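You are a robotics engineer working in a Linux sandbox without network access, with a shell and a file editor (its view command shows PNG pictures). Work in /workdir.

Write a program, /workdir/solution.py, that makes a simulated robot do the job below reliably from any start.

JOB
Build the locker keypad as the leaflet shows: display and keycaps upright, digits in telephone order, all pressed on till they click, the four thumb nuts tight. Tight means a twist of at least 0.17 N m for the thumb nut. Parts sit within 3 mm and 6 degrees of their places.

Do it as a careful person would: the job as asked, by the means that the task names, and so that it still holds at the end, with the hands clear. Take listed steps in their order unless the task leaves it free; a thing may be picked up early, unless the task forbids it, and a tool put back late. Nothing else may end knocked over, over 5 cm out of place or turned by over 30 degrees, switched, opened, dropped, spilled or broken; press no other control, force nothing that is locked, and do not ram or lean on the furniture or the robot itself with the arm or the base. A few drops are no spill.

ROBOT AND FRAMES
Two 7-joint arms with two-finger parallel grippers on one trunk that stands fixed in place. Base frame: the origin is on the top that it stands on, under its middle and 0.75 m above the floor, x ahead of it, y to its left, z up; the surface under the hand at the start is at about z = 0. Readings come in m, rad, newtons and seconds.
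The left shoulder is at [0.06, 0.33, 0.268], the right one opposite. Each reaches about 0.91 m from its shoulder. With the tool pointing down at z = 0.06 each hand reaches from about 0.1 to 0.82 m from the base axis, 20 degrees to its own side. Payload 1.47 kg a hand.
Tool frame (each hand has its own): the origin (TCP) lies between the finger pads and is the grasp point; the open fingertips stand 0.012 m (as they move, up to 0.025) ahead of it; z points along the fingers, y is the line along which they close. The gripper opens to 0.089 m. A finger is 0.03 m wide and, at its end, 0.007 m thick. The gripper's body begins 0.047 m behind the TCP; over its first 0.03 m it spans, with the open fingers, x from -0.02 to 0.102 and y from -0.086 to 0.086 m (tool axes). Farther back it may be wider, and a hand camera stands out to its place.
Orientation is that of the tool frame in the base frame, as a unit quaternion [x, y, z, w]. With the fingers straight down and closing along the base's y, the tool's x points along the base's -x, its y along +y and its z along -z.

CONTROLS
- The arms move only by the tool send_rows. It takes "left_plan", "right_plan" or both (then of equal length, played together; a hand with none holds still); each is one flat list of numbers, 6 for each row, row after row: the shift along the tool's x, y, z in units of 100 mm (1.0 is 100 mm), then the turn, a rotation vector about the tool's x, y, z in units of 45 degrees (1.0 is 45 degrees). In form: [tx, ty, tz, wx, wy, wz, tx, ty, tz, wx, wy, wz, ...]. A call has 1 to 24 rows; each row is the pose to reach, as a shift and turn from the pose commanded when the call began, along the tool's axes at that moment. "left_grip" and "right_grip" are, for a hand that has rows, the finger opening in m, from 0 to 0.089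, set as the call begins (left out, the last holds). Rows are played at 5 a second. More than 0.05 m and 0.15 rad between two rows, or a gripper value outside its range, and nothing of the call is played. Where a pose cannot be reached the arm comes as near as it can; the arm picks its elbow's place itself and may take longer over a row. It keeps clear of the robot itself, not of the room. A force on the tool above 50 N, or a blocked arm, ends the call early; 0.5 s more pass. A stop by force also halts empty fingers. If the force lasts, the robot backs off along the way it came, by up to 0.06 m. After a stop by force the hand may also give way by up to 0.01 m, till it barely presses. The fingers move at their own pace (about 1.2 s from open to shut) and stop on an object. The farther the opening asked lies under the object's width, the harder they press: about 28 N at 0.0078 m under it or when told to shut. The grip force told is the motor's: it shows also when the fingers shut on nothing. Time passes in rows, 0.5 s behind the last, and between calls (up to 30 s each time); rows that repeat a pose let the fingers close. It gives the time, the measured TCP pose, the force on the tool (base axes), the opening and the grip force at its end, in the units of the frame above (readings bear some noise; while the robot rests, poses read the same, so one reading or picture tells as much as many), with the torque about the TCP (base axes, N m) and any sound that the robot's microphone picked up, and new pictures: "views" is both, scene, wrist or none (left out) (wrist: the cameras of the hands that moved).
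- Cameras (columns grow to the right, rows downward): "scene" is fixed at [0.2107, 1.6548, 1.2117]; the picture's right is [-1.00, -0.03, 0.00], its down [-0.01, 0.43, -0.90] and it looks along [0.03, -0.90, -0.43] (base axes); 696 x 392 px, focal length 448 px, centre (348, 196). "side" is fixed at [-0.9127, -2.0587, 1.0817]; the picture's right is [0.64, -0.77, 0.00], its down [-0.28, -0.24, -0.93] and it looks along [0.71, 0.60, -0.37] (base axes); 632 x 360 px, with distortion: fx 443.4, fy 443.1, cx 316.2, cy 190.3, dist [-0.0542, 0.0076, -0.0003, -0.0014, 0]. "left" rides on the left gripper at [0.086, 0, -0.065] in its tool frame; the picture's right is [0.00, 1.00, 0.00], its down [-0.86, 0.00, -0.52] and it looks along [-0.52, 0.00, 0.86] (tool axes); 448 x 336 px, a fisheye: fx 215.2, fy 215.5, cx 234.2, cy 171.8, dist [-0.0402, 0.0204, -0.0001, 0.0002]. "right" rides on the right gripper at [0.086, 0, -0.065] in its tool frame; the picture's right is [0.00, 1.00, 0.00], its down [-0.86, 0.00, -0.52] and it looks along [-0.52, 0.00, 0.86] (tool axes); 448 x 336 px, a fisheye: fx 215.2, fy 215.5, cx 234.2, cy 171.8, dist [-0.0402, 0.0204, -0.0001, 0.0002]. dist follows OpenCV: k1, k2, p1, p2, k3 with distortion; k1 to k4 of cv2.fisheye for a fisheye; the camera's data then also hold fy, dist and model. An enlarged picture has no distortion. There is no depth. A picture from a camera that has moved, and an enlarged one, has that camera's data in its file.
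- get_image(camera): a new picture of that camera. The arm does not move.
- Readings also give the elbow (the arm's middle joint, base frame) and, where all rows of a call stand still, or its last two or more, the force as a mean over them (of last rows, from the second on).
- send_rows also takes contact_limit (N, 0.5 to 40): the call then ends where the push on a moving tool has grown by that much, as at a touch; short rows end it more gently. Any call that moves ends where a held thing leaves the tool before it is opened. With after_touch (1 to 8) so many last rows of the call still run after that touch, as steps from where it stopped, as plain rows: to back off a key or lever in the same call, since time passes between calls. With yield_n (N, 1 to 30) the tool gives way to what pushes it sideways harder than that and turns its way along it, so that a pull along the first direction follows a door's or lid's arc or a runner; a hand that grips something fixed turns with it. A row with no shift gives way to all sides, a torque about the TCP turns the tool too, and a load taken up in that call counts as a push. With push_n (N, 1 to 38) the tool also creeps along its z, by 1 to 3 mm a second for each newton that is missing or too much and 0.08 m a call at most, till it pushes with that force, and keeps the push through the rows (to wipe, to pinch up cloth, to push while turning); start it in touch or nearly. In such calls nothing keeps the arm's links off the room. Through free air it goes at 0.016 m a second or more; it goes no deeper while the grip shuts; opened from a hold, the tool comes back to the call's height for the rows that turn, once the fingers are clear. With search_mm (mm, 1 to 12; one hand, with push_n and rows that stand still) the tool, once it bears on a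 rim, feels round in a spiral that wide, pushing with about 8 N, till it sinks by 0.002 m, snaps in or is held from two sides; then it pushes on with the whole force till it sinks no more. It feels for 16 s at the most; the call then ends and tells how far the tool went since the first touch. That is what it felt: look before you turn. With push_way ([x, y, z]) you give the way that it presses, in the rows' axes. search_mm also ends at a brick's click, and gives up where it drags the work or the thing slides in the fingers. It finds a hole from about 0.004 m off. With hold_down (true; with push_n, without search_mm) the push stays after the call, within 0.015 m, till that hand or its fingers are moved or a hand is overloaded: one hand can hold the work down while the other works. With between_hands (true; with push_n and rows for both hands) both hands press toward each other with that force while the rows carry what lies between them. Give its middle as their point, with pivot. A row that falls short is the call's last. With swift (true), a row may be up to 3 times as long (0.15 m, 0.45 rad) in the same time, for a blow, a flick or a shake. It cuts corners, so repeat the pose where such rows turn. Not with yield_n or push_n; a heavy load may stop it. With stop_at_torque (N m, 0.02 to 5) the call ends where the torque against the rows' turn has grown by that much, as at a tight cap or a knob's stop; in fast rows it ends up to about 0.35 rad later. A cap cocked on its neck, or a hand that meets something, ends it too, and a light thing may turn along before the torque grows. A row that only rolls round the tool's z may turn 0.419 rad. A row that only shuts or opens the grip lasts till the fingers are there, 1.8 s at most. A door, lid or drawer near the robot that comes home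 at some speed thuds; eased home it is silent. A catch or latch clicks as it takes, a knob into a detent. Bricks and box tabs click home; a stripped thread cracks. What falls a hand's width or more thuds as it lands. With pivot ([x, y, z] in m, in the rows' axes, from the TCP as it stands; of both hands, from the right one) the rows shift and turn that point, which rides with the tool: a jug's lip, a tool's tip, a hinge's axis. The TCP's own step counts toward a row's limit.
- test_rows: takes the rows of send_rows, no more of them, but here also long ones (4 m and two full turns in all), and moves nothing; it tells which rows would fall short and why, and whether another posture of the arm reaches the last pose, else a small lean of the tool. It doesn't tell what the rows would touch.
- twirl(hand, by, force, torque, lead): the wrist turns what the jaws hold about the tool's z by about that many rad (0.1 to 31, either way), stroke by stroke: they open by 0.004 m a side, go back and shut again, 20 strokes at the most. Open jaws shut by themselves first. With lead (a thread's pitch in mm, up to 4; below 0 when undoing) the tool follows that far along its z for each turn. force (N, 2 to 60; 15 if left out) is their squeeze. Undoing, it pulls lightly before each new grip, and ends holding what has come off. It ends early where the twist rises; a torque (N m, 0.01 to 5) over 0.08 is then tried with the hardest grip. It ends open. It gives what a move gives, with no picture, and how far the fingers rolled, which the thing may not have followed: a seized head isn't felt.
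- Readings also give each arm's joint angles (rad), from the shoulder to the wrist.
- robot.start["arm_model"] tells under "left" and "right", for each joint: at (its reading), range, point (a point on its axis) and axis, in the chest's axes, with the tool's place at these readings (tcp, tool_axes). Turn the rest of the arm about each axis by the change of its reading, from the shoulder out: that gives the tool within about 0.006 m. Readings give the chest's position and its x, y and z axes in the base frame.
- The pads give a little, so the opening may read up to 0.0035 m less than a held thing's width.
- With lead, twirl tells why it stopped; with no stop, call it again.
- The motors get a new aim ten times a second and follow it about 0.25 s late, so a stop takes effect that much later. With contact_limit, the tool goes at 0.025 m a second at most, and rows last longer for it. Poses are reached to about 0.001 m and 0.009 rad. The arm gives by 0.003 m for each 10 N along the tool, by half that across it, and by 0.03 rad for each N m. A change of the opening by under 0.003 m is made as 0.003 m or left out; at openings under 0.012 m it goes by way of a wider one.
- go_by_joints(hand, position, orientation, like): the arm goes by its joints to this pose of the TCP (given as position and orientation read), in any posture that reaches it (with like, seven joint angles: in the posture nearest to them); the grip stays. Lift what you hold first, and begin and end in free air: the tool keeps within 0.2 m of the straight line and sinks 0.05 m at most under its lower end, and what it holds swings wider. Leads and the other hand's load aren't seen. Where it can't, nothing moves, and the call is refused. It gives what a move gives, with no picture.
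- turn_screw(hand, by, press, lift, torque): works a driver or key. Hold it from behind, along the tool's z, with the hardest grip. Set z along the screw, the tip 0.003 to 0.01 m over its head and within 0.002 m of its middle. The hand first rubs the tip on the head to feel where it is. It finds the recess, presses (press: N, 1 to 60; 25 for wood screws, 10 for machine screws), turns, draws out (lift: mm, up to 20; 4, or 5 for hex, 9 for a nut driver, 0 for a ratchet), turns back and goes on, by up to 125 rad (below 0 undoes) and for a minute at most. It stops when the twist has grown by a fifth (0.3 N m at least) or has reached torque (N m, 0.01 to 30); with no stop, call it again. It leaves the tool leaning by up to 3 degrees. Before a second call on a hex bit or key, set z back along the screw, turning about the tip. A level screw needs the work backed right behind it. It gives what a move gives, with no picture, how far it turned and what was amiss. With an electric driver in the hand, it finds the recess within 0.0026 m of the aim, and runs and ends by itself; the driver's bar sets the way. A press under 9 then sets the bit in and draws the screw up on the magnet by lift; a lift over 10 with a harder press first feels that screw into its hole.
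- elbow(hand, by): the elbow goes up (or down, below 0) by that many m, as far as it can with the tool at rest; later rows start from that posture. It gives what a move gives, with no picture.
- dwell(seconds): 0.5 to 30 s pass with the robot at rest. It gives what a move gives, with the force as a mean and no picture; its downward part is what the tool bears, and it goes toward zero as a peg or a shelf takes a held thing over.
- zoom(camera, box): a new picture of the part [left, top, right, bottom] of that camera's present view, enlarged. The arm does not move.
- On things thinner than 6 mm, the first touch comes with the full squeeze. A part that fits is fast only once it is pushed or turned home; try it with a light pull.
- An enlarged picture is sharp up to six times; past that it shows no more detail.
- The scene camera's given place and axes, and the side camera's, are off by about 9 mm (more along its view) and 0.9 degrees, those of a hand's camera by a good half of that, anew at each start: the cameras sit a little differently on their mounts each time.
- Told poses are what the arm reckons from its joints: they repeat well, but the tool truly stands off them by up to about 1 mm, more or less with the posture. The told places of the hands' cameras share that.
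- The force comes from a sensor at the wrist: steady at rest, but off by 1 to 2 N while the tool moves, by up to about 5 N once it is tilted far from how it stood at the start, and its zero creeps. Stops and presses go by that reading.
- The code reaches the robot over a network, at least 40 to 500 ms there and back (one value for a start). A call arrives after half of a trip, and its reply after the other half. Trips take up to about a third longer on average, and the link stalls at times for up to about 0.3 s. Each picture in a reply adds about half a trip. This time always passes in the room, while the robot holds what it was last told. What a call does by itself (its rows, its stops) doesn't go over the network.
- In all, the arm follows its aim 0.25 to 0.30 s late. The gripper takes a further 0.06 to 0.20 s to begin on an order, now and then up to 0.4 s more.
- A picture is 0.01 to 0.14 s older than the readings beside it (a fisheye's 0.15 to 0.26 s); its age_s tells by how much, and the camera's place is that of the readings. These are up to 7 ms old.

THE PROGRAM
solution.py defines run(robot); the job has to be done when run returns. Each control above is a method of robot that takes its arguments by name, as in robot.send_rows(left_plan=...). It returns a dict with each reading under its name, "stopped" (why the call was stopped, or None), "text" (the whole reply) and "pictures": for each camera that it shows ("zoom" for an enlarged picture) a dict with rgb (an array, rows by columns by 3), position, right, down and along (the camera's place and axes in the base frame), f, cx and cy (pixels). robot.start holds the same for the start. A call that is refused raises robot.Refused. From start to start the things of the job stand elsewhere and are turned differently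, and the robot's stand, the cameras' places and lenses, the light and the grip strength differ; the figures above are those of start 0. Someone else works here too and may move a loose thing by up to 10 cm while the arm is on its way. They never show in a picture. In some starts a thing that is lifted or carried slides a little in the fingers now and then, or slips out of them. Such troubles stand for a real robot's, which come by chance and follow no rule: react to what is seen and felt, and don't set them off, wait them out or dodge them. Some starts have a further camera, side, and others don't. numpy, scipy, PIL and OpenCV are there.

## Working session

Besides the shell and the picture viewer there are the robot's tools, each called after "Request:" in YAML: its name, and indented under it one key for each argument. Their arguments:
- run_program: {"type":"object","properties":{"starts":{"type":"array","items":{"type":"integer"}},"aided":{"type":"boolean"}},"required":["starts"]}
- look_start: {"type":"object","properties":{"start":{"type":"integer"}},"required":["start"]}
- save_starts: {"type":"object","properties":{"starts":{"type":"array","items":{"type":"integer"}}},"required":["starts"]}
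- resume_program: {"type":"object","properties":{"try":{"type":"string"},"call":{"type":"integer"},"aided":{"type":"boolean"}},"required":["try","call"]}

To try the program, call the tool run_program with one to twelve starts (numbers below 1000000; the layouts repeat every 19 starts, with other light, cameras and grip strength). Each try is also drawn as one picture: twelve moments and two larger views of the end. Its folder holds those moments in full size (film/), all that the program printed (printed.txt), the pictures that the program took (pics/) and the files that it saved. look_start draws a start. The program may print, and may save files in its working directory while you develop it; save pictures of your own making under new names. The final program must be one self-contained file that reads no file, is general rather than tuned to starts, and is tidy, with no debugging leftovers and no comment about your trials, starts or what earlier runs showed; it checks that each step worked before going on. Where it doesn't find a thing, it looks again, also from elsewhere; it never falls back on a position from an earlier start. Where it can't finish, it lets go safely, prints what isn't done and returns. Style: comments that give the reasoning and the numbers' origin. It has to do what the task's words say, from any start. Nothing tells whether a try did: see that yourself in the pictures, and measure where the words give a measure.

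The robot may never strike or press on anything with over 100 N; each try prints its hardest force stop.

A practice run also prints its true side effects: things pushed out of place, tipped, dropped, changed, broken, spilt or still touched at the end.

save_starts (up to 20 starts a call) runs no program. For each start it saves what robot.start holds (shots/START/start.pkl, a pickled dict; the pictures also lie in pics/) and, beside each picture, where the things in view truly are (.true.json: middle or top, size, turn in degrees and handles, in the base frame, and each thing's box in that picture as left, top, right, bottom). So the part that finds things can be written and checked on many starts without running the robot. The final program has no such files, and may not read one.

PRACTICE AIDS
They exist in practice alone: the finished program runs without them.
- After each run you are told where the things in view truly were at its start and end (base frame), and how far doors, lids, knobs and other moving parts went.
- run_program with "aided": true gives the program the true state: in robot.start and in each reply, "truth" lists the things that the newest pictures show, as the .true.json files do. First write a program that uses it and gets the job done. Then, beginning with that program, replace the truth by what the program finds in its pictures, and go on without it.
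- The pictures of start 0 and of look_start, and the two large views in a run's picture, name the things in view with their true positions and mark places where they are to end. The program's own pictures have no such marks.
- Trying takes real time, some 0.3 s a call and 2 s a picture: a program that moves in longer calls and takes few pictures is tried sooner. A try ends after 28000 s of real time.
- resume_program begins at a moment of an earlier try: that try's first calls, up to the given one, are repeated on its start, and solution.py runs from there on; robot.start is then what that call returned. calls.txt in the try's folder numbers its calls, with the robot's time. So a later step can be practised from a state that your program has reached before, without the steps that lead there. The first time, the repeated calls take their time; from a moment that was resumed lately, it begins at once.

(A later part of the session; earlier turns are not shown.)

```bash
cd /workdir && cat src/d_map.py; cat src/x_data.py src/x_dbg.py exp.py mk.sh lib.py
```

```text
# ---------------------------------------------------------------- the table from above

CELL = 2 * MM


def grid(x, y):
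    """Points CELL apart over two ranges, 2 mm above the origin's plane (about the parts' middles)."""
    return np.stack(np.meshgrid(np.arange(*x, CELL), np.arange(*y, CELL), 2 * MM, indexing="ij"), -1)[:, :, 0]


def find_mat(views):
    """The mat's pose from its near and left edges, where warm wood gives way to the blue table.
    It lies square to the robot and is 12 mm thick."""
    points = grid((0.1, 0.6), (0.1, 0.85)) + 10 * MM * Z
    falls = []
    for axis, way in ((0, -1), (1, 1)):
        total, count = 0, 0
        for view in views:
            inner, outer = (view.project(points + s * way * 6 * MM * np.eye(3)[axis]) for s in (-1, 1))
            seen = view.inside(inner) & view.inside(outer)
            fall = view.sample(inner, view.tints)[..., 0] - view.sample(outer, view.tints)[..., 0]
            total, count = total + (seen * np.clip(fall, -0.6, 0.6)).sum(1 - axis), count + seen.sum(1 - axis)
        falls.append(ndimage.gaussian_filter1d(total / (count + 30), 2))
    if falls[1].max() < 0.2:
        raise Trouble("the mat was not found")
    guess = flat(points[falls[0].argmax(), 0, 0], points[0, falls[1].argmax(), 1] - 0.45, 0.012)
    # With a longer reach the fit would be drawn to the mat's shadow.
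    return fit(MAT, guess, views, (2.5, 2, 1.5), ON_A_SURFACE)[0]


class Map:
    """What the views show on the mat and the table that is neither mat nor table."""

    def __init__(self, views, mat, solids):
        self.points = mat.apply(grid((-0.12, 0.48), (-0.596, 0.596)))
        self.layers = []
        for view in views:
            eye, pixels = view.camera.p, view.project(self.points)
            seen = view.inside(pixels)
            points = self.points[seen]
            on_mat = np.zeros_like(seen)
            on_mat[seen] = hidden(points + (points - eye) * 0.014 / (eye[2] - 0.014), eye, MAT.placed(mat), 0)
            seen[seen] = ~hidden(points, eye, [*solids, *view.fingers], -3 * MM)
            tints = view.sample(pixels, view.tints)
            # The mat is the warmest large thing in a picture and the table the coolest.
            plain = np.where(on_mat[..., None], self.backdrop(tints, seen & on_mat, 85),
                             self.backdrop(tints, seen & ~on_mat, 30))
            warm, green, bright = np.moveaxis(tints - plain, -1, 0)
            odd = seen & ((abs(warm) > 0.13) | (abs(green) > 0.1) | (bright < -0.9) | (bright > 0.4))
            gold = (warm > np.where(on_mat, 0.5, 1.2)) & (green > 0.08)
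            self.layers.append((seen, odd, gold & odd))
        self.seen = sum(layer[0].astype(int) for layer in self.layers)
        self.odd = sum(layer[1].astype(np.float32) for layer in self.layers) / np.maximum(self.seen, 1)

    @staticmethod
    def backdrop(tints, region, percentile):
        """The region's own tints, smoothed over some 50 mm, with whatever lies on it left out."""
        if not region.any():
            return tints
        plain = np.percentile(tints[region], [percentile, 50, 50], axis=0).diagonal()
        for allowed in (0.15, 0.11, 0.09):
            weight = (region & (abs(tints - plain)[..., :2].max(-1) < allowed)).astype(np.float32)[..., None]
            sums = cv2.blur(cv2.blur(np.dstack([tints * weight, weight]), (21, 21)), (21, 21))
            plain = (sums[..., :3] + 0.02 * plain) / (sums[..., 3:] + 0.02)
        return plain

    def rectangles(self, length, width, count=3):
        """The poses (up to a half turn) where a rectangle is best filled, with a free rim."""
        odd = cv2.resize(self.odd.astype(np.float32), None, fx=0.5, fy=0.5, interpolation=cv2.INTER_AREA)
        along, across = np.meshgrid(*[np.arange(-48, 49) * 2 * CELL] * 2, indexing="ij")
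        yaws, merits = np.arange(0, 180, 3) * DEG, []
        for yaw in yaws:
            out = np.maximum(abs(along * np.cos(yaw) + across * np.sin(yaw)) - length / 2,
                             abs(across * np.cos(yaw) - along * np.sin(yaw)) - width / 2)
            inner, rim = (out < 0) & (out > -0.03), (out > 0) & (out < 0.016)
            merits.append(cv2.filter2D(odd, -1, inner / inner.sum() - rim / rim.sum(), borderType=cv2.BORDER_CONSTANT))
        merits, places, poses = np.array(merits), self.points[::2, ::2][:len(odd), :odd.shape[1]], []
        for _ in range(count):
            k, row, column = np.unravel_index(merits.argmax(), merits.shape)
            poses.append(flat(*places[row, column], yaws[k]))
            merits[:, np.linalg.norm(places - poses[-1].p, axis=-1) < 0.1] = -1
        return poses

    def blobs(self):
        """Places of small things with the shapes that they may have, the largest first."""
        found = []
        for seen, odd, gold in self.layers:
            solid = ndimage.binary_fill_holes(ndimage.binary_closing(odd))
            solid = ndimage.binary_opening(solid, np.ones((4, 4))) & seen
            depth = ndimage.gaussian_filter(ndimage.distance_transform_edt(solid), 1.0) * CELL
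            labels = ndimage.label(solid)[0]
            for row, column in np.argwhere((depth == ndimage.maximum_filter(depth, 11)) & (depth > 5.5 * MM)):
                whole = labels == labels[row, column]
                near = whole & (np.linalg.norm(self.points - self.points[row, column], axis=-1) < 0.018)
                shapes = [NUT] if gold[near].mean() > 0.2 else [CAP, NUT]
                found.append((depth[row, column], self.points[near].mean(0), shapes))
                if whole.sum() * CELL ** 2 > 0.002:  # the display covers 0.0036 m2, a cap a third of that
                    found.append((1 + whole.sum(), self.points[whole].mean(0), [DISPLAY]))
        return [blob[1:] for blob in sorted(found, key=lambda blob: -blob[0])]


def find_big(shape, size, height, views, chart, fallen=None):
    """The pose of the housing, board or plate, or None. It lies flat with its origin about this
    high, or, if something has fallen from a known pose, perhaps aslant on other things near there."""
    def batches():
        for rectangle_pose in chart.rectangles(*size):
            guesses = [flat(*rectangle_pose.p[:2], height, rectangle_pose.yaw + half_turn) for half_turn in (0, np.pi)]
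            yield ([pose for guess in guesses for pose in scattered(guess, ON_A_SURFACE * [2, 1, 1, 0, 0, 0.4], 30, guess.R)],
                   ON_A_SURFACE * [1, 1, 1, 0.1, 0.1, 1])
        if fallen:
            guesses = scattered(flat(*fallen.p[:2], 0.038, fallen.yaw), (0.015, 0.025, 0.008, 0.12, 0.03, 0.08), 3000, fallen.R)
            yield from ((guesses[k:k + 100], ANYHOW) for k in range(0, len(guesses), 100))

    best, share = None, 0.0
    for guesses, freedom in batches():
        near = [view for view in views if view.inside(view.project(guesses[0].p), -100)]
        if near:
            pose, met = search(shape, guesses, near, (4 * MM, 2 * MM, MM), freedom)
            if met > share:
                best, share = fit(shape, pose, views, (3, 2, 1.5), np.maximum(freedom, [0, 0, 0.01, 0.006, 0.006, 0]))[0], met
            log('find big', shape.name, ps(pose), round(met, 2))
        if share > 0.6:
            break
    # The wrong part meets up to 0.3 of the edges, the right one 0.45 even before the camera is calibrated.
    return best if share > 0.36 else None


@functools.cache
def ways_to_lie(shape):
    """Poses over the origin in which a small part may lie: flat, leaning on the mat's edge,
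    on its side or upside down, on the table or on the mat."""
    period, tilts = {CAP: (90, (32, 90)), DISPLAY: (180, ()), NUT: (15, (40, 90, 140, 180))}[shape]
    turns = [turn(yaw * DEG * Z) for yaw in np.arange(0, period, period / 12)]
    for tilt, toward in itertools.product(tilts, range(0, 360, 40)):
        turns += [turn(toward * DEG * Z) @ turn(tilt * DEG * Y) @ turn(yaw * DEG * Z)
                  for yaw in range(0, period if tilt < 90 else 1, 30)]
    return [Pose((0, 0, floor + shape.depth(R)), R) for R in turns for floor in (0, 0.012)]


def find_small(shape, place, views, floor=0.0):
    """The pose of a small part that lies about this place, and the share of its edges that were met.
    floor is how much higher than usual it lies."""
    ways = ways_to_lie(shape) * (1 + 200 // len(ways_to_lie(shape)))
    shifts = np.random.default_rng(0).normal(size=(len(ways), 3)) * [4 * MM, 4 * MM, MM] + [*place[:2], floor]
    pose, share = search(shape, [way.shifted(shift) for way, shift in zip(ways, shifts)], views,
                         np.array([5, 3, 2, 1, 0.5]) * MM, 2 * ANYHOW)
    return fit(shape, pose, views, (3, 2), ANYHOW * 0.5)[0], share


def calibrate(arm, shape, pose, height, views, others):
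    """Finds how the camera truly sits on the hand from views of one part with the hand turned
    several ways: a shift of the camera makes the part seem to wander as the hand turns."""
    rows, places = [], []
    for view in views:
        guesses = scattered(pose, np.array([8 * MM, 8 * MM, 3 * MM, 0, 0, 0.01]), 60)
        seen = search(shape, guesses, [view], np.array([4, 2, 1]) * MM, ANYHOW * [1, 1, 1, 0.01, 0.01, 0.2])[0]
        seen, share = fit(shape, seen, [view], (4, 2, 1.5), ANYHOW * [2, 2, 2, 0.1, 0.1, 0.2])
        if share > 0.55:
            rows.append(np.c_[np.eye(3)[:, :2], -view.camera.R])
            places.append(seen.p - height * Z)
    if len(rows) < 3:
        raise Trouble(f"the {arm.name} camera saw too little of the {shape.name}")
    x, y, *shift = np.linalg.lstsq(np.vstack(rows), np.concatenate(places), rcond=None)[0]
    arm.mount = arm.mount @ Pose(shift)
    return fit(shape, flat(x, y, height, pose.yaw), views + others, (6, 4, 3, 2, 1.5),
               ON_A_SURFACE * [1, 1, 0.1, 0.1, 0.1, 1], calibrate=arm)


class Spy:
    """dev only: counts the calls"""
    def __init__(self, robot):
        self.r = robot; self.start = dict(robot.start); self.Refused = robot.Refused; self.count = 0
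    def __getattr__(self, k):
        f = getattr(self.r, k)
        def g(**a):
            self.count += 1
            r = f(**a)
            if r.get('heard') and 'snap' not in str(r['heard']): log('HEARD', r['heard'])
            if k == 'test_rows' and 'short' in r['text']: log('   test:', r['text'][:160].replace('\n', ' '))
            if k == 'elbow': log('   elbow')
            return r
        return g


import pickle as _pickle
np.set_printoptions(suppress=True, linewidth=170, precision=2)
def ps(pose):
    lean = np.degrees(swing(Z, pose.R[:, 2]))
    return '(%.2f %.2f %.2f | yaw %.2f lean %.2f %.2f)' % (*(pose.p * 1000), np.degrees(pose.yaw), lean[0], lean[1])
def st(arm, reply, tag=''):
    extra = {k: v for k, v in reply.items() if not k.startswith(('left_', 'right_', 'chest', 'head', 'left j', 'right j', 'stopped in')) and k not in ('t', 'text', 'stopped', 'pictures', 'truth')}
    n = arm.name
    print(tag, 't', reply['t'], n, np.array(reply[n + '_position']) * 1000, 'F', reply.get(n + '_mean force', reply[n + '_wrist_force']), 'M', reply[n + '_moment'], 'open', reply[n + '_opening'], 'gf', reply[n + '_grip_force'], 'STOP ' + reply['stopped'][:90] if reply['stopped'] else '', extra or '')
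_n = [0]
def overlay(view, items, tag='', scale=2):
    im = cv2.resize(view.image.astype(np.uint8)[:, :, ::-1], None, fx=scale, fy=scale, interpolation=cv2.INTER_CUBIC)
    for k, (shape, pose) in enumerate(items):
        pts = visible_edges(shape, pose, view, ())[0]
        for u in view.project(pts):
            cv2.circle(im, tuple(np.round(((u + .5) * scale - .5) * 16).astype(int)), 18, [(0, 0, 255), (255, 0, 255), (0, 255, 255)][k % 3], -1, cv2.LINE_AA, 4)
    cv2.putText(im, tag, (4, im.shape[0] - 6), 0, 0.6, (0, 255, 255), 1)
    return im
def save(view, items, tag=''):
    _n[0] += 1
    cv2.imwrite('o%03d_%s.jpg' % (_n[0], tag), overlay(view, items, tag))
    dump(view, 'v%03d_%s.pkl' % (_n[0], tag))
def dump(view, name):
    a = view.arm
    _pickle.dump(dict(rgb=cv2.imencode('.png', view.image.astype(np.uint8))[1], f=view.f, centre=view.centre, told=(view.told.p, view.told.R), camera=(view.camera.p, view.camera.R), tool=(view.fingers[0].pose.p, view.fingers[0].pose.R), opening=view.fingers[1].low[1] * 2), open(name, 'wb'))
class FakeArm:
    def __init__(self): self.mount = None
def load(name, arm=None):
    d = _pickle.load(open(name, 'rb'))
    if d['rgb'].ndim < 3: d['rgb'] = cv2.imdecode(d['rgb'], 1)
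    told, cam = Pose(*d['told']), Pose(*d['camera'])
    pic = dict(rgb=d['rgb'], f=d['f'], cx=d['centre'][0] + .5, cy=d['centre'][1] + .5, position=told.p, right=told.R[:, 0], down=told.R[:, 1], along=told.R[:, 2])
    arm = arm or FakeArm()
    if arm.mount is None: arm.mount = told.inverse() @ cam
    arm.pose, arm.opening = Pose(*d['tool']), d['opening']
    v = View(pic, arm); v.rgb = d['rgb']; v.tool = arm.pose; v.name = name.split('/')[-1]
    return v
import time as _time
_job = [None]; _t0 = _time.time()
def log(*a):
    j = _job[0]
    print('[%d %.0f %.0f]' % (j.left.robot.count, j.left.readings['t'], _time.time() - _t0) if j else '', *a)
def hs(h):
    return '(%.1f %.1f %.1f | p %.1f r %.1f)' % (*(h.p * 1000), np.degrees(np.arctan2(h.R[0, 2], -h.R[2, 2])), np.degrees(np.arcsin(np.clip(h.R[1, 2], -1, 1))))
def note(views, shape, pose, tag):
    for v in views:
        _n[0] += 1
        cv2.imwrite('o%03d_%s.jpg' % (_n[0], tag), overlay(v, [(shape, pose)], '%d %s' % (_n[0], tag), 1), [cv2.IMWRITE_JPEG_QUALITY, 88])
        dump(v, 'v%03d_%s_%s.pkl' % (_n[0], v.arm.name, tag))
        _pickle.dump((shape.name, pose.p, pose.R), open('p%03d.pkl' % _n[0], 'wb'))
_SH = lambda: {s.name: s for s in (HOUSING, BOARD, PLATE, DISPLAY, CAP, NUT)}
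def checkpoint(job):
    def P(p): return dict(shape=p.shape.name, p=p.pose.p, R=p.pose.R, rough=p.rough, label=p.label, done=p.done)
    _pickle.dump(dict(mat=(job.mat.p, job.mat.R), mounts=[(a.mount.p, a.mount.R) for a in job.arms], loose=[P(p) for p in job.loose], fitted=[P(p) for p in job.fitted],
                      model=job.left.robot.start['arm_model'], lens=[a.lens for a in job.arms], count=job.left.robot.count), open('ck%d.pkl' % job.left.robot.count, 'wb'))
    import resource; log('CHECKPOINT', job.left.robot.count, len(job.fitted), 'rss', resource.getrusage(0).ru_maxrss // 1024, 'cpu', round(_time.process_time()))
def restore(job, d):
    def Q(e):
        p = Part(_SH()[e['shape']], Pose(e['p'], e['R']), e['rough']); p.label = e['label']; p.done = e.get('done', True); return p
    job.mat = Pose(*d['mat']); job.loose = [Q(e) for e in d['loose']]; job.fitted = [Q(e) for e in d['fitted']]
    for a, m in zip(job.arms, d['mounts']): a.mount = Pose(*m)
    job.stale = False


RESUME = None
def run(robot):
    import sys; sys.stdout = open('log.txt', 'w', buffering=1)
    robot = Spy(robot)
    d = None
    if RESUME and robot.start['t'] > 1:
        d = _pickle.load(open('/workdir/runs/' + RESUME, 'rb'))
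        robot.start['arm_model'] = d['model']; robot.start['pictures'] = dict(zip(('left', 'right'), d['lens'])); robot.count = d['count']
    job = _job[0] = Job(robot)
    if d: restore(job, d)
    try: job.build(); job.stand_clear()
    except Exception:
        import traceback; traceback.print_exc(file=sys.stdout)
    log('END', len(job.fitted), _time.process_time())
    print('END', [(s.name, n) for s, n in job.to_do()], job.left.readings['t'], file=sys.__stdout__)
#!/bin/bash
cd /workdir; cat src/[a-w]_*.py src/x_*.py ${1:-exp.py} > solution.py; python3 -c "import ast;ast.parse(open('solution.py').read())"
import glob,json,sys,time,os,pickle
exec(''.join(open(f).read() for f in sorted(glob.glob('/workdir/src/[a-w]_*.py')))+open('/workdir/src/x_dbg.py').read())
from mont import mont
RUNS=[d.split('/')[-1] for d in sorted(glob.glob('/workdir/runs/028_*'))]
def meta(run): return json.load(open(f'/workdir/runs/{run}/meta.json'))
class Run:
    def __init__(s,run):
        s.run=run; s.arms={n:FakeArm() for n in('left','right')}
        f=f'/workdir/runs/{run}/cal.pkl'
        s.cal=pickle.load(open(f,'rb')) if os.path.exists(f) else None
        for n,a in s.arms.items(): a.mount=Pose(*s.cal[n]) if s.cal else Pose()
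    def load(s,f): return load(f if f[0]=='/' else f'/workdir/runs/{s.run}/'+f,s.arms['left' if '_left_' in f else 'right'])
    def views(s,pat): return [s.load(f) for f in sorted(glob.glob(f'/workdir/runs/{s.run}/v*_{pat}.pkl'))]

def pic(path, arm, opening=0.04):
    """a View from a run's pics folder"""
    d = json.load(open(path[:-4] + '.json')); d['rgb'] = cv2.imread(path)[:, :, ::-1]
    told = Pose(d['position'], Rotation.from_matrix(np.c_[d['right'], d['down'], d['along']]).as_matrix())
    arm.pose, arm.opening = told @ CAMERA.inverse(), opening
    v = View(d, arm); v.name = path.split('/')[-1]; v.tool = arm.pose
    return v
def fake(mount=None):
    a = FakeArm(); a.mount = mount or Pose(); return a
def zooms(run): return sorted(glob.glob(f'/workdir/runs/{run}/pics/*_zoom.png'))
SH=_SH()
```

```bash
cd /workdir && cat src/e_bench.py
```

```text
# ---------------------------------------------------------------- moving among the things

@functools.cache
def hand_points(opening_mm):
    """Points on the hand, each with the room it needs: the fingers' shape is known to
    1 mm, the rest only roughly."""
    solids = gripper(opening_mm * MM)
    skins = [(solid.skin(5 * MM), 0) if solid.high[2] > 0 else (solid.skin(16 * MM), 4 * MM) for solid in solids]
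    return np.vstack([np.c_[skin, np.full(len(skin), room)] for skin, room in skins])


def clearance(poses, points, solids):
    """The least room, up to 30 mm, that points (tool frame, as in hand_points) keep from the solids."""
    places = np.vstack([pose.apply(points[:, :3]) for pose in poses])
    room = np.tile(points[:, 3], len(poses))
    low, high = places.min(0) - 0.03, places.max(0) + 0.03
    least = 0.03
    for solid in solids:
        if (solid.bounds[1] > low).all() and (solid.bounds[0] < high).all():
            near = places[:, 2] < solid.bounds[1][2] + 0.03
            least = (solid.distance(places[near]) - room[near]).min(initial=least)
    return least


class Part:
    """A part of the keypad. One that was only seen from afar is rough: its place may be 5 mm off.
    Its label tells which seat it belongs on: a cap's sign, a nut's stud, another part's name."""

    def __init__(self, shape, pose, rough=False):
        self.shape, self.pose, self.rough = shape, pose, rough
        self.label, self.fitter, self.done = None, None, False
        self.swing, self.turned = None, 0.0  # a nut's free range of yaws, and how far it has been run down

    def solids(self):
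        if not self.rough:
            return self.shape.placed(self.pose)
        half = self.shape.solids[0].high[:2] + 5 * MM if self.shape is DISPLAY else (0.018, 0.018)
        return [Box((*half, 0), (-half[0], -half[1], 0.032), flat(*self.pose.p[:2], 0, self.pose.yaw))]

    @property
    def outline(self):
        return printed(self.shape, self.label) if self.label in INK else self.shape


# Where a hand is to go, the poses that it must be able to reach from there, and its opening on the way.
Aim = collections.namedtuple("Aim", "pose then grip", defaults=((), None))


class Motion:
    """What is known to stand on the table, and the ways of the hands among it."""

    def __init__(self, robot):
        readings = dict(robot.start)
        self.left, self.right = self.arms = [Arm(robot, name, readings) for name in ("left", "right")]
        self.mat = None
        self.loose, self.fitted = [], []  # the first of the fitted is the housing itself
        # The arms' columns, and the camera pole with its foot.
        self.own = [solid.moved(Pose(arm.shoulder * [1, 1, 0])) for arm in self.arms for solid in disc(72, (0, 330))]
        self.own += [block((-50, 50), (-50, 50), (0, 60)), block((-100, 30), (-35, 35), (0, 900))]

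    def solids(self, without=None, floors=True):
        fixed = [solid.moved(self.mat) for solid in ROOM + BATTENS + FLOORS * floors] if self.mat else []
        return self.own + fixed + [solid for part in self.loose + self.fitted if part is not without for solid in part.solids()]

    def load(self, arm, opening=None):
        """Points on the hand and on what it holds."""
        points = [hand_points(round((opening or arm.opening) / MM))]
        if arm.held:
            skin = np.vstack([solid.skin(8 * MM) for solid in arm.held.shape.placed(arm.hold)])
            points.append(np.c_[skin, np.zeros(len(skin))])
        return np.vstack(points)

    @staticmethod
    def home(arm, height):
        """A place well out in front of the arm's column, where the hand can turn freely."""
        return np.array([0.44, 0.28 * arm.side, height])

    def styles(self, arm, goal, height):
        """Ways to the goal at a height: level; back from the wall; turning last; turning first;
        turning out in the open, perhaps after a step away from the table's end."""
        start, end = (Pose((*pose.p[:2], height), pose.R) for pose in (arm.pose, goal))
        inward = [Pose((np.clip(pose.p[0], 0.3, 0.42), *pose.p[1:]), pose.R) for pose in (start, end)]
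        in_the_open = [Pose(self.home(arm, height), pose.R) for pose in (start, end)]
        return [[start, *corners, end, goal] for corners in (
            [], inward, [Pose(end.p, start.R)], [Pose(start.p, end.R)],
            in_the_open, [start.shifted(-0.14 * arm.side * Y), *in_the_open])]

    def way(self, arm, aim, roundabout=False):
        """Goals that lead to the aim through free air, each style as low as it clears the things; or None."""
        points, solids = self.load(arm), self.solids()
        need = min(0.012, clearance([arm.pose, aim.pose], points, solids)) - 1.5 * MM
        height = max(arm.pose.p[2], aim.pose.p[2])
        level, *others = zip(*[self.styles(arm, aim.pose, height + lift) for lift in (0, 0.04, 0.09, 0.15)])
        for style in others if roundabout else ([[aim.pose]], level):
            goals = next((goals for goals in style if clearance(arm.route(goals, 0.015), points, solids) > need), None)
            if goals and arm.reaches([*goals, *aim.then]):
                return goals
        return None

    def go(self, arm, goals, grip=None):
        arm.move(*goals, grip=grip, stride=0.03 if arm.held else 0.04)
        arm.raise_elbow()

    def unwind(self, arm):
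        """Takes the hand out into the open and untwists the arm."""
        for R in (arm.pose.R, down(np.pi)):
            aim = Aim(Pose(self.home(arm, 0.22), R))
            goals = self.way(arm, aim) or self.way(arm, aim, roundabout=True)
            if goals:
                self.go(arm, goals)

    def reach(self, arm, aims, purpose):
        """Takes the hand to the first of the aims that it has a way to, and gives that aim's index.
        If there is none, the arm's posture may be to blame, so it is unwound for a second round."""
        for unwound, roundabout in itertools.product((False, True), repeat=2):
            if aims and unwound and not roundabout:
                log('   unwind')
                self.unwind(arm)
            for index, aim in enumerate(aims):
                goals = self.way(arm, aim, roundabout)
                if goals:
                    if index or roundabout: log('   reach', purpose, index, roundabout, len(goals))
                    self.go(arm, goals, aim.grip)
                    return index
        raise NoWay(f"the {arm.name} arm has no way to {purpose}")

    def park(self, arm):
        """Over its own end of the mat, out of the other arm's way and out of its pictures."""
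        goal = Pose(self.mat.apply((0.14, arm.side * 0.46, 0.27)), down(arm.side * 90 * DEG))
        if gap(arm.pose, goal)[0] > 0.03:
            self.reach(arm, [Aim(goal, grip=0.04)], "its resting place")

    def use(self, arm):
        self.park(self.left if arm is self.right else self.right)
        return arm

    def view(self, arm, target, half, distance=0.19, earlier=()):
        """A picture of the target from a new side, 30 degrees or more from the earlier views."""
        options, yaw = [], lean_and_yaw(arm.pose.R)[1]
        for spin, lean, (ahead, aside), far in itertools.product(
                range(0, 360, 30), (0, -15, 20, 40), ((10, -21), (10, 21), (28, 0), (-6, 0)), (1, 1.3)):
            pose = aimed(target, distance * far, down(yaw + spin * DEG, lean * DEG), ahead * DEG, aside * DEG)
            toward = unit(pose.apply(CAMERA.p) - target)
            if (toward[2] > 0.75 and arm.strain(pose) < OUT_OF_REACH
                    and all(toward @ unit(view.camera.p - target) < 0.866 for view in earlier)):
                options.append((arm.effort(pose) + abs(lean) / 15 + 4 * far - 3 * toward[2], pose))
        points, solids = self.load(arm), self.solids()
        tall = [solid for solid in solids if solid.distance(target) > 5 * MM]
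        free = (Aim(pose) for _, pose in sorted(options, key=lambda option: option[0])
                if clearance([pose], points, solids) > 0.012 and not hidden(target, pose.apply(CAMERA.p), tall))
        self.reach(arm, list(itertools.islice(free, 6)), "a good view")
        return arm.look(target, half)

    def two_views(self, arm, target, half, distance=0.19):
        first = self.view(arm, target, half, distance)
        return [first, self.view(arm, target, half, distance, [first])]


# ---------------------------------------------------------------- finding the things

# The big parts' outlines, and the heights of their origins as they are laid out.
BIG = {PLATE: ((0.3, 0.17), 0.0225), BOARD: ((0.24, 0.136), 0.014), HOUSING: ((0.3, 0.17), MAT_TOP)}


class Finding(Motion):
    """Finds the parts with the hands' cameras."""

    def __init__(self, robot):
        super().__init__(robot)
        self.shifts = itertools.cycle((0, 0.04, -0.04))  # each new survey looks from elsewhere
        self.fallen = None  # the last known pose of a big part that got away

    def overlook(self, arm, y):
        """Two pictures from 0.45 m above that span the table's depth at this y."""
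        self.reach(arm, [Aim(aimed(np.array([0.37, y, 0.01]), distance, down(arm.side * 90 * DEG, -12 * DEG), 12 * DEG, 0), grip=0.04)
                         for distance in (0.45, 0.4)], "a view of the table")
        return [arm.look(np.array([x, y - 0.04 * (arm is self.right), 0.01]), 0.16) for x in (0.25, 0.49)]

    def survey(self):
        """Looks over the whole table and finds all parts anew."""
        shift = next(self.shifts)
        if self.mat is None:
            self.mat = find_mat(self.overlook(self.left, 0.58 + shift) + self.overlook(self.left, 0.34 + shift))
        right, left = ([view for y in stations for view in self.overlook(self.use(arm), self.mat.p[1] + y + shift)]
                       for arm, stations in ((self.right, (-0.39, -0.1)), (self.left, (0.44, 0.15))))
        if not self.fitted:
            self.calibrate(self.left, PLATE, left)
            self.calibrate(self.right, BOARD, right)
            self.mat = find_mat(left)
        views, self.loose = left + right, []
        chart = self.chart(views, [])
        if self.fitted:
            # A part that has fallen on it may hide the keypad; it is checked again before each fitting.
            self.shift_keypad(find_big(self.keypad(), *BIG[HOUSING], views, chart) or self.fitted[0].pose)
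        else:
            self.fitted = [self.find(HOUSING, views, chart)]
            self.fitted[0].done = True
        note(views, self.keypad(), self.fitted[0].pose, 'survey')
        self.loose = [self.find(shape, views, chart) for shape in (BOARD, PLATE) if not self.has(shape)]
        for place, shapes in self.chart(views, self.loose + self.fitted).blobs():
            near = [view for view in views if view.inside(view.project(place), 15)]
            if near and all(solid.distance(place) > 3 * MM for part in self.loose for solid in part.solids()):
                pose, share, shape = max(((*find_small(shape, place, near), shape) for shape in shapes), key=lambda f: f[1])
                if share > (0.5 if shape is DISPLAY else 0.3):
                    self.loose.append(Part(shape, flat(*(pose.p if shape is DISPLAY else place)[:2], 0.016, pose.yaw), True))

    def chart(self, views, parts):
        """A map that leaves out the fixed things and these parts. The battens lie under the plate."""
        hiding = [solid.moved(self.mat) for solid in (ROOM + BATTENS if parts else ROOM)] + self.own
        return Map(views, self.mat, hiding + [solid for part in parts for solid in part.solids()])

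    def find(self, shape, views, chart):
        pose = find_big(shape, *BIG[shape], views, chart, self.fallen)
        if pose is None:
            raise Trouble(f"the {shape.name} was not found")
        return Part(shape, pose)

    def calibrate(self, arm, shape, views):
        """Calibrates the arm's camera on a big part, with five views from round about it."""
        (length, _), height = BIG[shape]
        pose = self.find(shape, views, self.chart(views, [])).pose
        self.use(arm)
        round_about = []
        for yaw, slant in ((30, 30), (90, 0), (150, 15), (215, 25), (270, 30)):
            goals = self.way(arm, Aim(aimed(pose.p, 0.28, down(arm.side * yaw * DEG, (slant - 12) * DEG), 12 * DEG, 0)))
            if goals:
                self.go(arm, goals)
                round_about.append(arm.look(pose.p, 0.56 * length))
        calibrate(arm, shape, pose, height, round_about, views)

    def has(self, shape):
        return next((part for part in self.fitted if part.shape is shape), None)

    def keypad(self):
        """The housing with all that is fitted to it as one shape; the small parts only hide edges."""
        edges, lines, solids = [], [], []
        for part in self.fitted:
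            pose = self.fitted[0].pose.inverse() @ part.pose
            solids += part.shape.placed(pose)
            if part.shape in BIG:
                points = np.c_[pose.apply(part.shape.points[:, :3]), part.shape.points[:, 3:] @ pose.R.T]
                edges.append(points[~part.shape.thin])
                lines.append(points[part.shape.thin])
        return Shape("keypad", edges, solids, lines)

    def shift_keypad(self, pose):
        """Takes the keypad to lie there. Its outline is the same after a half turn, which it cannot have made."""
        last = self.fitted[0].pose
        shift = flat(*pose.p[:2], MAT_TOP, last.yaw + wrap(2 * (pose.yaw - last.yaw)) / 2) @ last.inverse()
        for part in self.fitted:
            part.pose = shift @ part.pose

    def find_keypad(self, views, blockers=()):
        """Finds the keypad where it was last seen, give or take the few mm that a push drags it."""
        pose, share = locate(self.keypad(), self.fitted[0].pose, views, ON_A_SURFACE * [1, 1, 0.4, 0.25, 0.25, 0.4], blockers=blockers)
        log('keypad', ps(pose), round(share, 2)); note(views, self.keypad(), pose, 'keypad')
        if share < 0.5:
            raise Trouble("the keypad is not where it was")
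        self.shift_keypad(pose)

    def floor(self, place):
        """How much higher than on the table a part lies at this place: the plate's face is 40 mm up."""
        x, y, _ = abs(self.fitted[0].pose.inverse().apply(place))
        return 0.038 * (x < 0.15 and y < 0.085)

    def search_keypad(self, shape):
        """Looks for a small part that has fallen on the keypad, which the survey's map leaves out."""
        housing, best, most = self.fitted[0].pose, None, 0.5
        arm = self.use(self.left if housing.p[1] > 0 else self.right)
        for half in (-0.075, 0.075):
            views = self.two_views(arm, housing.apply((half, 0, 0.04)), 0.11, 0.22)
            for x, y in itertools.product(np.linspace(-0.068, 0.068, 9), repeat=2):
                place = housing.apply((half + x, y, 0))
                pose, share = find_small(shape, place, views, self.floor(place))
                if share > most and all(gap(pose, part.pose)[0] > 8 * MM for part in self.fitted if part.shape is shape):
                    best, most = pose, share
            log('search keypad', best and ps(best), most); note(views, shape, best or housing, 'search')
        if best:
            self.loose.append(Part(shape, best))

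    def examine(self, arm, part):
        """Looks at a part from two sides or more, to know just how it lies and what it is."""
        shape, place, label = part.shape, part.pose.p, None
        if shape in BIG:
            views = self.two_views(arm, place, 0.17, 0.26)
            pose, share = locate(shape, part.pose, views, ANYHOW * [1, 1, 0.4, 0.2, 0.2, 0.4])
            log('big', ps(pose), round(share, 2)); note(views, shape, pose, 'big')
            if share < 0.6:
                raise Trouble(f"the {shape.name} is not where it was")
            part.pose, part.label = pose, shape.name
            return views
        views = self.two_views(arm, place, 0.075)
        while True:
            pose, share = find_small(shape, place, views, self.floor(place))
            log('examine', shape.name, ps(pose), round(share, 2), len(views))
            found = share > 0.45
            if found:
                pose, label = (levelled(way_up(pose, views)), None) if shape is NUT else recognise(shape, pose, views)
            # A print that faces sideways may take four views to be seen.
            if label or found and shape is NUT or len(views) > 2 + found:
                break
            try:
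                views.append(self.view(arm, place, 0.075, earlier=views))
            except NoWay:
                break
        if not found:
            note(views, shape, pose, 'missed')
            raise Trouble(f"the {shape.name} is not where it was")
        part.pose, part.label, part.rough = pose, label, False
        note(views, part.outline, pose, 'examine')
        # The neighbours' exact places tell how much room the fingers have.
        for other in self.loose:
            if other.rough and all(view.inside(view.project(other.pose.p), 50) for view in views[:2]):
                pose, share = find_small(other.shape, other.pose.p, views)
                if share > 0.5:
                    other.pose, other.rough = pose, False
        return views
```

```bash
cd /workdir && cat src/f_handling.py
```

```text
# ---------------------------------------------------------------- picking up and setting down

Grip = collections.namedtuple("Grip", "centres width depth yaws release")

# Per part: the points that it may be gripped round, its width there, how far the fingertips go
# past that point, the tool's yaws, and the opening that lets it go once it is fitted (all in mm).
# The board is taken by its middle switch and the plate by a flange.
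GRIPS = {BOARD: Grip([(-4, 0, 2)], 16, 0, range(0, 360, 90), 27),
         PLATE: Grip([(0, 83.75, 3), (0, -83.75, 3)], 2.5, 0, (0, 180), 16),
         DISPLAY: Grip([(0, 0, 0)], 40, -1, (90, 270), 44),
         CAP: Grip([(0, 0, 0)], 28, 0.5, range(0, 360, 90), 32),
         NUT: Grip([(0, 0, 0)], 24.4, 4, range(0, 360, 20), 34)}

# The tilts (degrees) from which a part that is let go settles upright, on its side or upside
# down, with a good margin to its tipping angles, and the price of the regrips that follow.
RESTS = {CAP: [(0, 30, 0), (90, 15, 10), (180, 30, 20)],
         NUT: [(0, 20, 0), (90, 12, 10), (180, 25, 20)],
         DISPLAY: [(0, 25, 0)]}


def grip_pose(shape, centre, yaw, pitch, offset, deeper):
    """The tool's pose in the part's frame, pitched about the closing line, with the part an
    offset along the pads and deeper between them than usual (degrees and mm)."""
    grip, R = GRIPS[shape], down(yaw * DEG, pitch * DEG)
    return Pose(MM * np.array(centre) - R @ (offset * MM, 0, tip_length(grip.width * MM) - (grip.depth + deeper) * MM), R)


def square_in_hand(shape, hold):
    """Whether a part that is held like this can be pushed straight onto its seat."""
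    if shape in BIG:
        return True
    usual = grip_pose(shape, (0, 0, 0), 0, 0, 0, 0).inverse()
    return (-hold.R[2, 2] > np.cos((8 if shape is NUT else 13) * DEG)
            and abs(hold.p[0]) < 7.5 * MM and hold.p[2] - usual.p[2] < 4.5 * MM)


def ways_down(shape, hold):
    """How a held part can be left on a flat top: (price, the hand's lean, the part's height when
    it is let go, the drop from there), the best first."""
    corners = np.vstack([np.c_[solid.corners, np.full(8, 1.5 * MM if solid.high[2] > 0 else 6 * MM)]
                         for solid in gripper(GRIPS[shape].width * MM)])
    ways = []
    for lean in np.arange(-75, 46, 5):
        R = down(0, lean * DEG)
        lying = R @ hold.R
        height = shape.depth(lying)
        drop = max(0, (corners[:, 3] - (corners[:, :3] - hold.p) @ R[2]).max() - height)
        for rest, allowed, price in RESTS[shape]:
            off = abs(Pose(R=lying).tilt / DEG - rest)
            if off <= allowed and drop < 5 * MM:
                ways.append((price + 3 * (off / allowed) ** 2 + abs(lean) / 40 + drop / (2 * MM), lean * DEG, height + drop, drop))
    return sorted(ways)


@functools.cache
def price_of_hold(shape, pitch, offset, deeper):
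    """The trouble that a grip leaves: none if the part can go straight to its seat."""
    grip = GRIPS[shape]
    hold = grip_pose(shape, grip.centres[0], grip.yaws[0], pitch, offset, deeper).inverse()
    unsure = abs(offset) / 6 + max(-deeper, 0) / 3
    direct = unsure + abs(pitch) / 10 if square_in_hand(shape, hold) else np.inf
    ways = [] if shape in BIG else ways_down(shape, hold)
    return direct, 7 + unsure / 2 + (ways[0][0] if ways else np.inf)


class Handling(Finding):
    """Gets a loose part into a hand so that it can be fitted, by way of regrips if it lies awkwardly."""

    def seat(self, part, label=None):
        """Where the part belongs; the heights are those of the parts' origins in the finished keypad."""
        housing, board, label = self.fitted[0], self.has(BOARD), label or part.label
        if part.shape in BIG:
            return housing.pose @ Pose((14 if part.shape is BOARD else 28.5) * MM * Z)
        if part.shape is NUT:
            return housing.pose @ Pose(np.r_[label, 38.5] * MM)
        if part.shape is DISPLAY:
            return board.pose @ Pose((94 * MM, 0, 9 * MM))
        return board.pose @ Pose(np.r_[KEY_PLACES[KEY_ORDER.index(label)], 24.6] * MM)

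    def on_seat(self, part, hold):
        """The tool's pose that has the part on its seat. A nut is put on where the hand's swing begins."""
        seat = self.seat(part)
        if part.shape is NUT:
            seat = flat(*seat.p, part.swing[1] + Pose(R=FINGERS_DOWN @ hold.R).yaw)
        return seat @ hold.inverse()

    def assign(self, arm, part):
        """Settles which arm fits the part: this one, unless the seat is a strain for it. A nut
        gets a bare stud, and the range of yaws that the hand can swing through there."""
        taken = [other.label for other in self.fitted]  # a cap whose sign is among these was misread
        labels = [label for label in (STUD_PLACES if part.shape is NUT else [part.label]) if label and label not in taken]
        options = [(max(fitter.strain(Pose(self.seat(part, label).p, FINGERS_DOWN)), 0.015), fitter is not arm, k, fitter, label)
                   for k, label in enumerate(labels) for fitter in self.arms]
        part.fitter, part.label = min(options)[3:] if options else (arm, None)
        if part.shape is NUT:
            place, solids = self.seat(part).p + 0.02 * Z, self.solids(part)
            yaws = np.arctan2(*(place - part.fitter.shoulder)[1::-1]) + np.arange(20, 341, 10) * DEG
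            runs = ndimage.label([clearance([Pose(place + up * Z, down(yaw)) for up in (0, 0.04)], hand_points(36), solids) > 1.5 * MM
                                  for yaw in yaws])[0]
            if not runs.any():
                raise Trouble("there is no room round a stud")
            part.swing = yaws[runs == np.bincount(runs)[1:].argmax() + 1][[0, -1]]
            log('stud', part.label, part.fitter.name, np.degrees(part.swing))

    def price_of_fitting(self, arm, part, hold):
        """How awkward it is to fit the part held like this; infinite where it cannot be done.
        The fingers' blocks are a little larger than the fingers, so they may overlap a neighbour by 0.7 mm."""
        if part.label is None or arm is not part.fitter or not square_in_hand(part.shape, hold):
            return np.inf
        tool = self.on_seat(part, hold)
        room = clearance([tool, tool.shifted(0.03 * Z)], hand_points(GRIPS[part.shape].release), self.solids(part))
        if room < -0.7 * MM or abs(arm.twist(tool)) > 3.0 or arm.strain(tool) > OUT_OF_REACH:
            return np.inf
        return 2 * max(0.8 - room / MM, 0) + arm.awkwardness(tool) / 5 * (part.shape is not NUT)

    def grips(self, arm, part):
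        """All ways to take the part, the best first: (price, what names the hand's orientation, the tool's
        pose, the hold, whether the part is to go straight to its seat). A part that leans may also be
        taken with the closing line nearer to level; the pads then square it."""
        shape, options = part.shape, []
        small = shape not in BIG
        for centre, yaw in itertools.product(GRIPS[shape].centres, GRIPS[shape].yaws):
            axis = part.pose.R @ down(yaw * DEG)[:, 1]
            for level in (0, 0.5, 1) if abs(axis[2]) > 0.1 else (1,):
                squaring = swing(axis, unit(axis * [1, 1, 1 - level]))
                squared = Pose(part.pose.p, turn(squaring) @ part.pose.R)
                for pitch in range(-180, 180, 10) if small else (0,):
                    tool = squared @ grip_pose(shape, centre, yaw, pitch, 0, 0)
                    if (np.linalg.norm(squaring) > 28 * DEG or abs(axis[2]) > 0.7 or tool.R[2, 2] > -0.3
                            or arm.strain(tool) > OUT_OF_REACH):
                        continue
                    price = np.linalg.norm(squaring) / (8 * DEG) + 2 * (1 + tool.R[2, 2]) + arm.effort(tool) / 5
                    for shifts in itertools.product((0, 3, -3, 6, -6, 11, -11), (0, 3, -3, -5.5)) if small else [(0, 0)]:
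                        options += [(price + more, (level, centre, yaw, pitch), squared, shifts, direct)
                                    for more, direct in zip(price_of_hold(shape, pitch, *shifts), (True, False))
                                    if more < np.inf]
        for price, name, squared, shifts, direct in sorted(options, key=lambda option: option[0]):
            tool = grip_pose(shape, *name[1:], *shifts)
            yield price, name, squared @ tool, tool.inverse(), direct

    def best_grips(self, arm, part):
        """The best few grips that have room round them, each with the hand turned another way:
        (price, the tool's pose, the hold, the opening)."""
        width = round(GRIPS[part.shape].width)
        others = [solid for solid in self.solids(part) if solid.distance(part.pose.p) < 0.35]
        best = {}
        for price, name, tool, hold, direct in self.grips(arm, part):
            prices = sorted(grip[0] for grip in best.values())
            if len(prices) >= 8 and price > prices[2] or prices and price > prices[0] + 30:
                break
            for opening, cramped in ((width + 16, 0), (width + 9, 0.5)):
                to_beat = best.get(name, [np.inf])[0]
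                points = hand_points(opening)
                if price + cramped < to_beat and clearance([tool], points, others) > MM:
                    room = clearance([tool @ Pose(-k * 0.012 * Z) for k in range(5)], points, others + part.solids())
                    total = price + cramped + max(3.5 - room / MM, 0) + (self.price_of_fitting(arm, part, hold) if direct else 0)
                    if room > MM and total < to_beat:
                        best[name] = total, tool, hold, opening * MM
        return sorted(best.values(), key=lambda grip: grip[0])[:8]

    def pick(self, arm, part, views):
        """Takes up a part that has just been examined in these views."""
        shape, grips = part.shape, self.best_grips(arm, part)
        aims = [Aim(tool @ Pose(-0.05 * Z), [tool, tool.shifted(0.055 * Z)], opening) for _, tool, _, opening in grips]
        log('grips', [round(g[0], 1) for g in grips])
        _, tool, hold, _ = grips[self.reach(arm, aims, f"grip the {shape.name}")]
        log('grip', ps(tool), 'lean', round(np.degrees(np.arccos(np.clip(-tool.R[2, 2], -1, 1)))), 'hold', hs(hold), arm.opening, 'strain', round(arm.strain(tool), 3))
        # A last look from right above, as someone may have moved the part meanwhile.
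        view = arm.look(part.pose.p, 0.12 if shape in BIG else 0.06)
        freedom = ON_A_SURFACE if shape in BIG else ANYHOW * np.repeat([0.5, 0.02 if shape is NUT else 0.5], 3)
        pose = locate(part.outline, part.pose, views + [view], freedom)[0]
        still_there = fit(part.outline, pose, [view], (4, 2), ANYHOW * 0.1)[1]
        log('last look', ps(pose), round(still_there, 2)); note([view], part.outline, pose, 'last')
        if still_there < 0.45:
            raise Trouble(f"the {shape.name} is not where it was")
        tool, part.pose = pose @ part.pose.inverse() @ tool, pose
        arm.move(tool @ Pose(-0.022 * Z))
        arm.feel(tool, 4, 4 * MM)
        if gap(arm.pose, tool)[0] > 3 * MM:
            raise Trouble(f"a finger met something on its way to the {shape.name}")
        arm.grip(0)
        log('gripped', arm.opening, (arm.pose.inverse() @ tool).p * 1000)
        self.check_grip(arm, shape)
        # The pads centre the part along the closing line and leave it where it is otherwise.
        arm.held, arm.hold = part, hold.shifted((arm.pose.inverse() @ tool).p * [1, 0, 1])
        self.loose.remove(part)
        arm.move(arm.pose.shifted(0.01 * Z), arm.pose.shifted(0.055 * Z), stride=0.012)
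        self.second_opinion(arm, self.see_hold(arm))

    @staticmethod
    def check_grip(arm, shape):
        """The pads give by up to 3.5 mm, and a nut's knurls or a slight skew add to the width."""
        width = GRIPS[shape].width * MM
        if not max(width - 3.5 * MM, 1.5 * MM) < arm.opening < width + 5 * MM:
            raise Trouble(f"the {shape.name} is not rightly in the fingers")

    def see_hold(self, arm):
        """Measures how the part sits in the fingers now; it can slide along the pads and turn between them."""
        part, expected = arm.held, arm.pose @ arm.hold
        self.check_grip(arm, part.shape)
        view = arm.look(expected.p, 0.13 if part.shape in BIG else 0.06 if part.shape is DISPLAY else 0.032)
        freedom = np.array([3 * MM, MM, 2 * MM, 0.03, 0.04, 0.01] if part.shape in BIG else [5 * MM, MM, 3 * MM, 0.02, 0.2, 0.02])
        pose, share = locate(part.outline, expected, [view], freedom, arm.pose.R)
        if share < 0.65:
            log('   hold?', hs(arm.pose.inverse() @ pose), round(share, 2))
            wider = locate(part.outline, expected, [view], freedom * [2.5, 1, 3, 1.5, 2, 1.5], arm.pose.R, count=300)
            pose, share = wider if wider[1] > share + 0.05 else (pose, share)
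        log('hold', hs(arm.hold), '->', hs(arm.pose.inverse() @ pose), round(share, 2)); note([view], part.outline, pose, 'hold')
        if share < 0.5:
            raise Trouble(f"the {part.shape.name} is not rightly in the fingers")
        arm.hold = arm.pose.inverse() @ pose
        return view

    @staticmethod
    def second_opinion(arm, view):
        """In the fingers a small part is seen from nearer than ever. A print that now reads
        otherwise than before leaves the part without a label, so that it is examined anew."""
        part, pose = arm.held, arm.pose @ arm.hold
        if part.shape is NUT and gap(way_up(pose, [view]), pose)[1] > 90 * DEG:
            log('DOUBT')
            arm.hold = arm.hold @ Pose(R=turn(np.pi * X))
        elif part.label in INK:
            upright, label, correlation = read_print(part.shape, pose, [view])
            log('   in hand', label, round(correlation, 2))
            if correlation > 0.55 and (label != part.label or gap(upright, pose)[1] > 45 * DEG):
                log('DOUBT')
                part.label = None

    def free_spots(self, arms):
        """Places on the mat with room all round, those best that are roomy, near the first arm's
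        hand, and at a handy 0.4 m from the arms' columns."""
        spots = self.mat.apply([(x, y, 0.01) for x in np.arange(0.05, 0.32, 0.02) for y in np.arange(-0.41, 0.42, 0.02)])
        room = np.min([solid.distance(spots) for solid in self.solids(floors=False)], 0)
        prices = np.linalg.norm(spots - arms[0].pose.p, axis=1) - 8 * np.minimum(room, 0.07)
        prices += 3 * np.max([abs(np.linalg.norm((spots - arm.shoulder)[:, :2], axis=1) - 0.4) for arm in arms], 0)
        chosen = []
        for k in np.argsort(prices):
            if room[k] > 0.035 and all(np.linalg.norm(spots[k] - other) > 0.06 for other in chosen):
                chosen.append(spots[k])
        return chosen[:5]

    def places_to_leave(self, arm, opening):
        """The best few of (the tool's pose, the drop from there) for leaving the held part: a big
        one where it came from, a small one on a free spot, as upright as the hand can turn it."""
        part, options = arm.held, []
        if part.shape in BIG:
            return [(part.pose @ arm.hold.inverse(), 0)]
        for (price, lean, height, drop), (rank, spot), yaw in itertools.product(
                ways_down(part.shape, arm.hold), enumerate(self.free_spots([arm, part.fitter])), range(0, 360, 30)):
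            R = down(yaw * DEG, lean)
            tool = Pose((*spot[:2], MAT_TOP + height) - R @ arm.hold.p, R)
            if arm.strain(tool) < OUT_OF_REACH:
                options.append((price + rank / 3 + arm.effort(tool) / 5, tool, drop))
        points, solids = self.load(arm, opening), self.solids(floors=False)
        free = ((tool, drop) for _, tool, drop in sorted(options, key=lambda option: option[0])
                if clearance([tool, tool @ Pose(-0.04 * Z)], points, solids) > 6 * MM)
        return list(itertools.islice(free, 8))

    def set_down(self, arm):
        """Leaves the held part on the mat, feeling for the touch."""
        part, opening = arm.held, (GRIPS[arm.held.shape].width + 12) * MM
        places = self.places_to_leave(arm, opening)
        aims = [Aim(tool.shifted(0.035 * Z), [tool]) for tool, _ in places]
        tool, drop = places[self.reach(arm, aims, f"set the {part.shape.name} down")]
        log('set down', ps(tool), 'lean', round(np.degrees(np.arccos(np.clip(-tool.R[2, 2], -1, 1)))), 'part', ps(tool @ arm.hold), 'drop', drop * 1000)
        if not arm.feel(tool.shifted(5 * MM * Z), 3, 4 * MM)["stopped"]:
            arm.feel(tool.shifted(-MM * Z * (drop == 0)), 2.5, MM)
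        part.pose, part.rough, part.label = arm.pose @ arm.hold, part.shape not in BIG, None
        self.loose.append(part)
        arm.release(opening)
        arm.withdraw()
```

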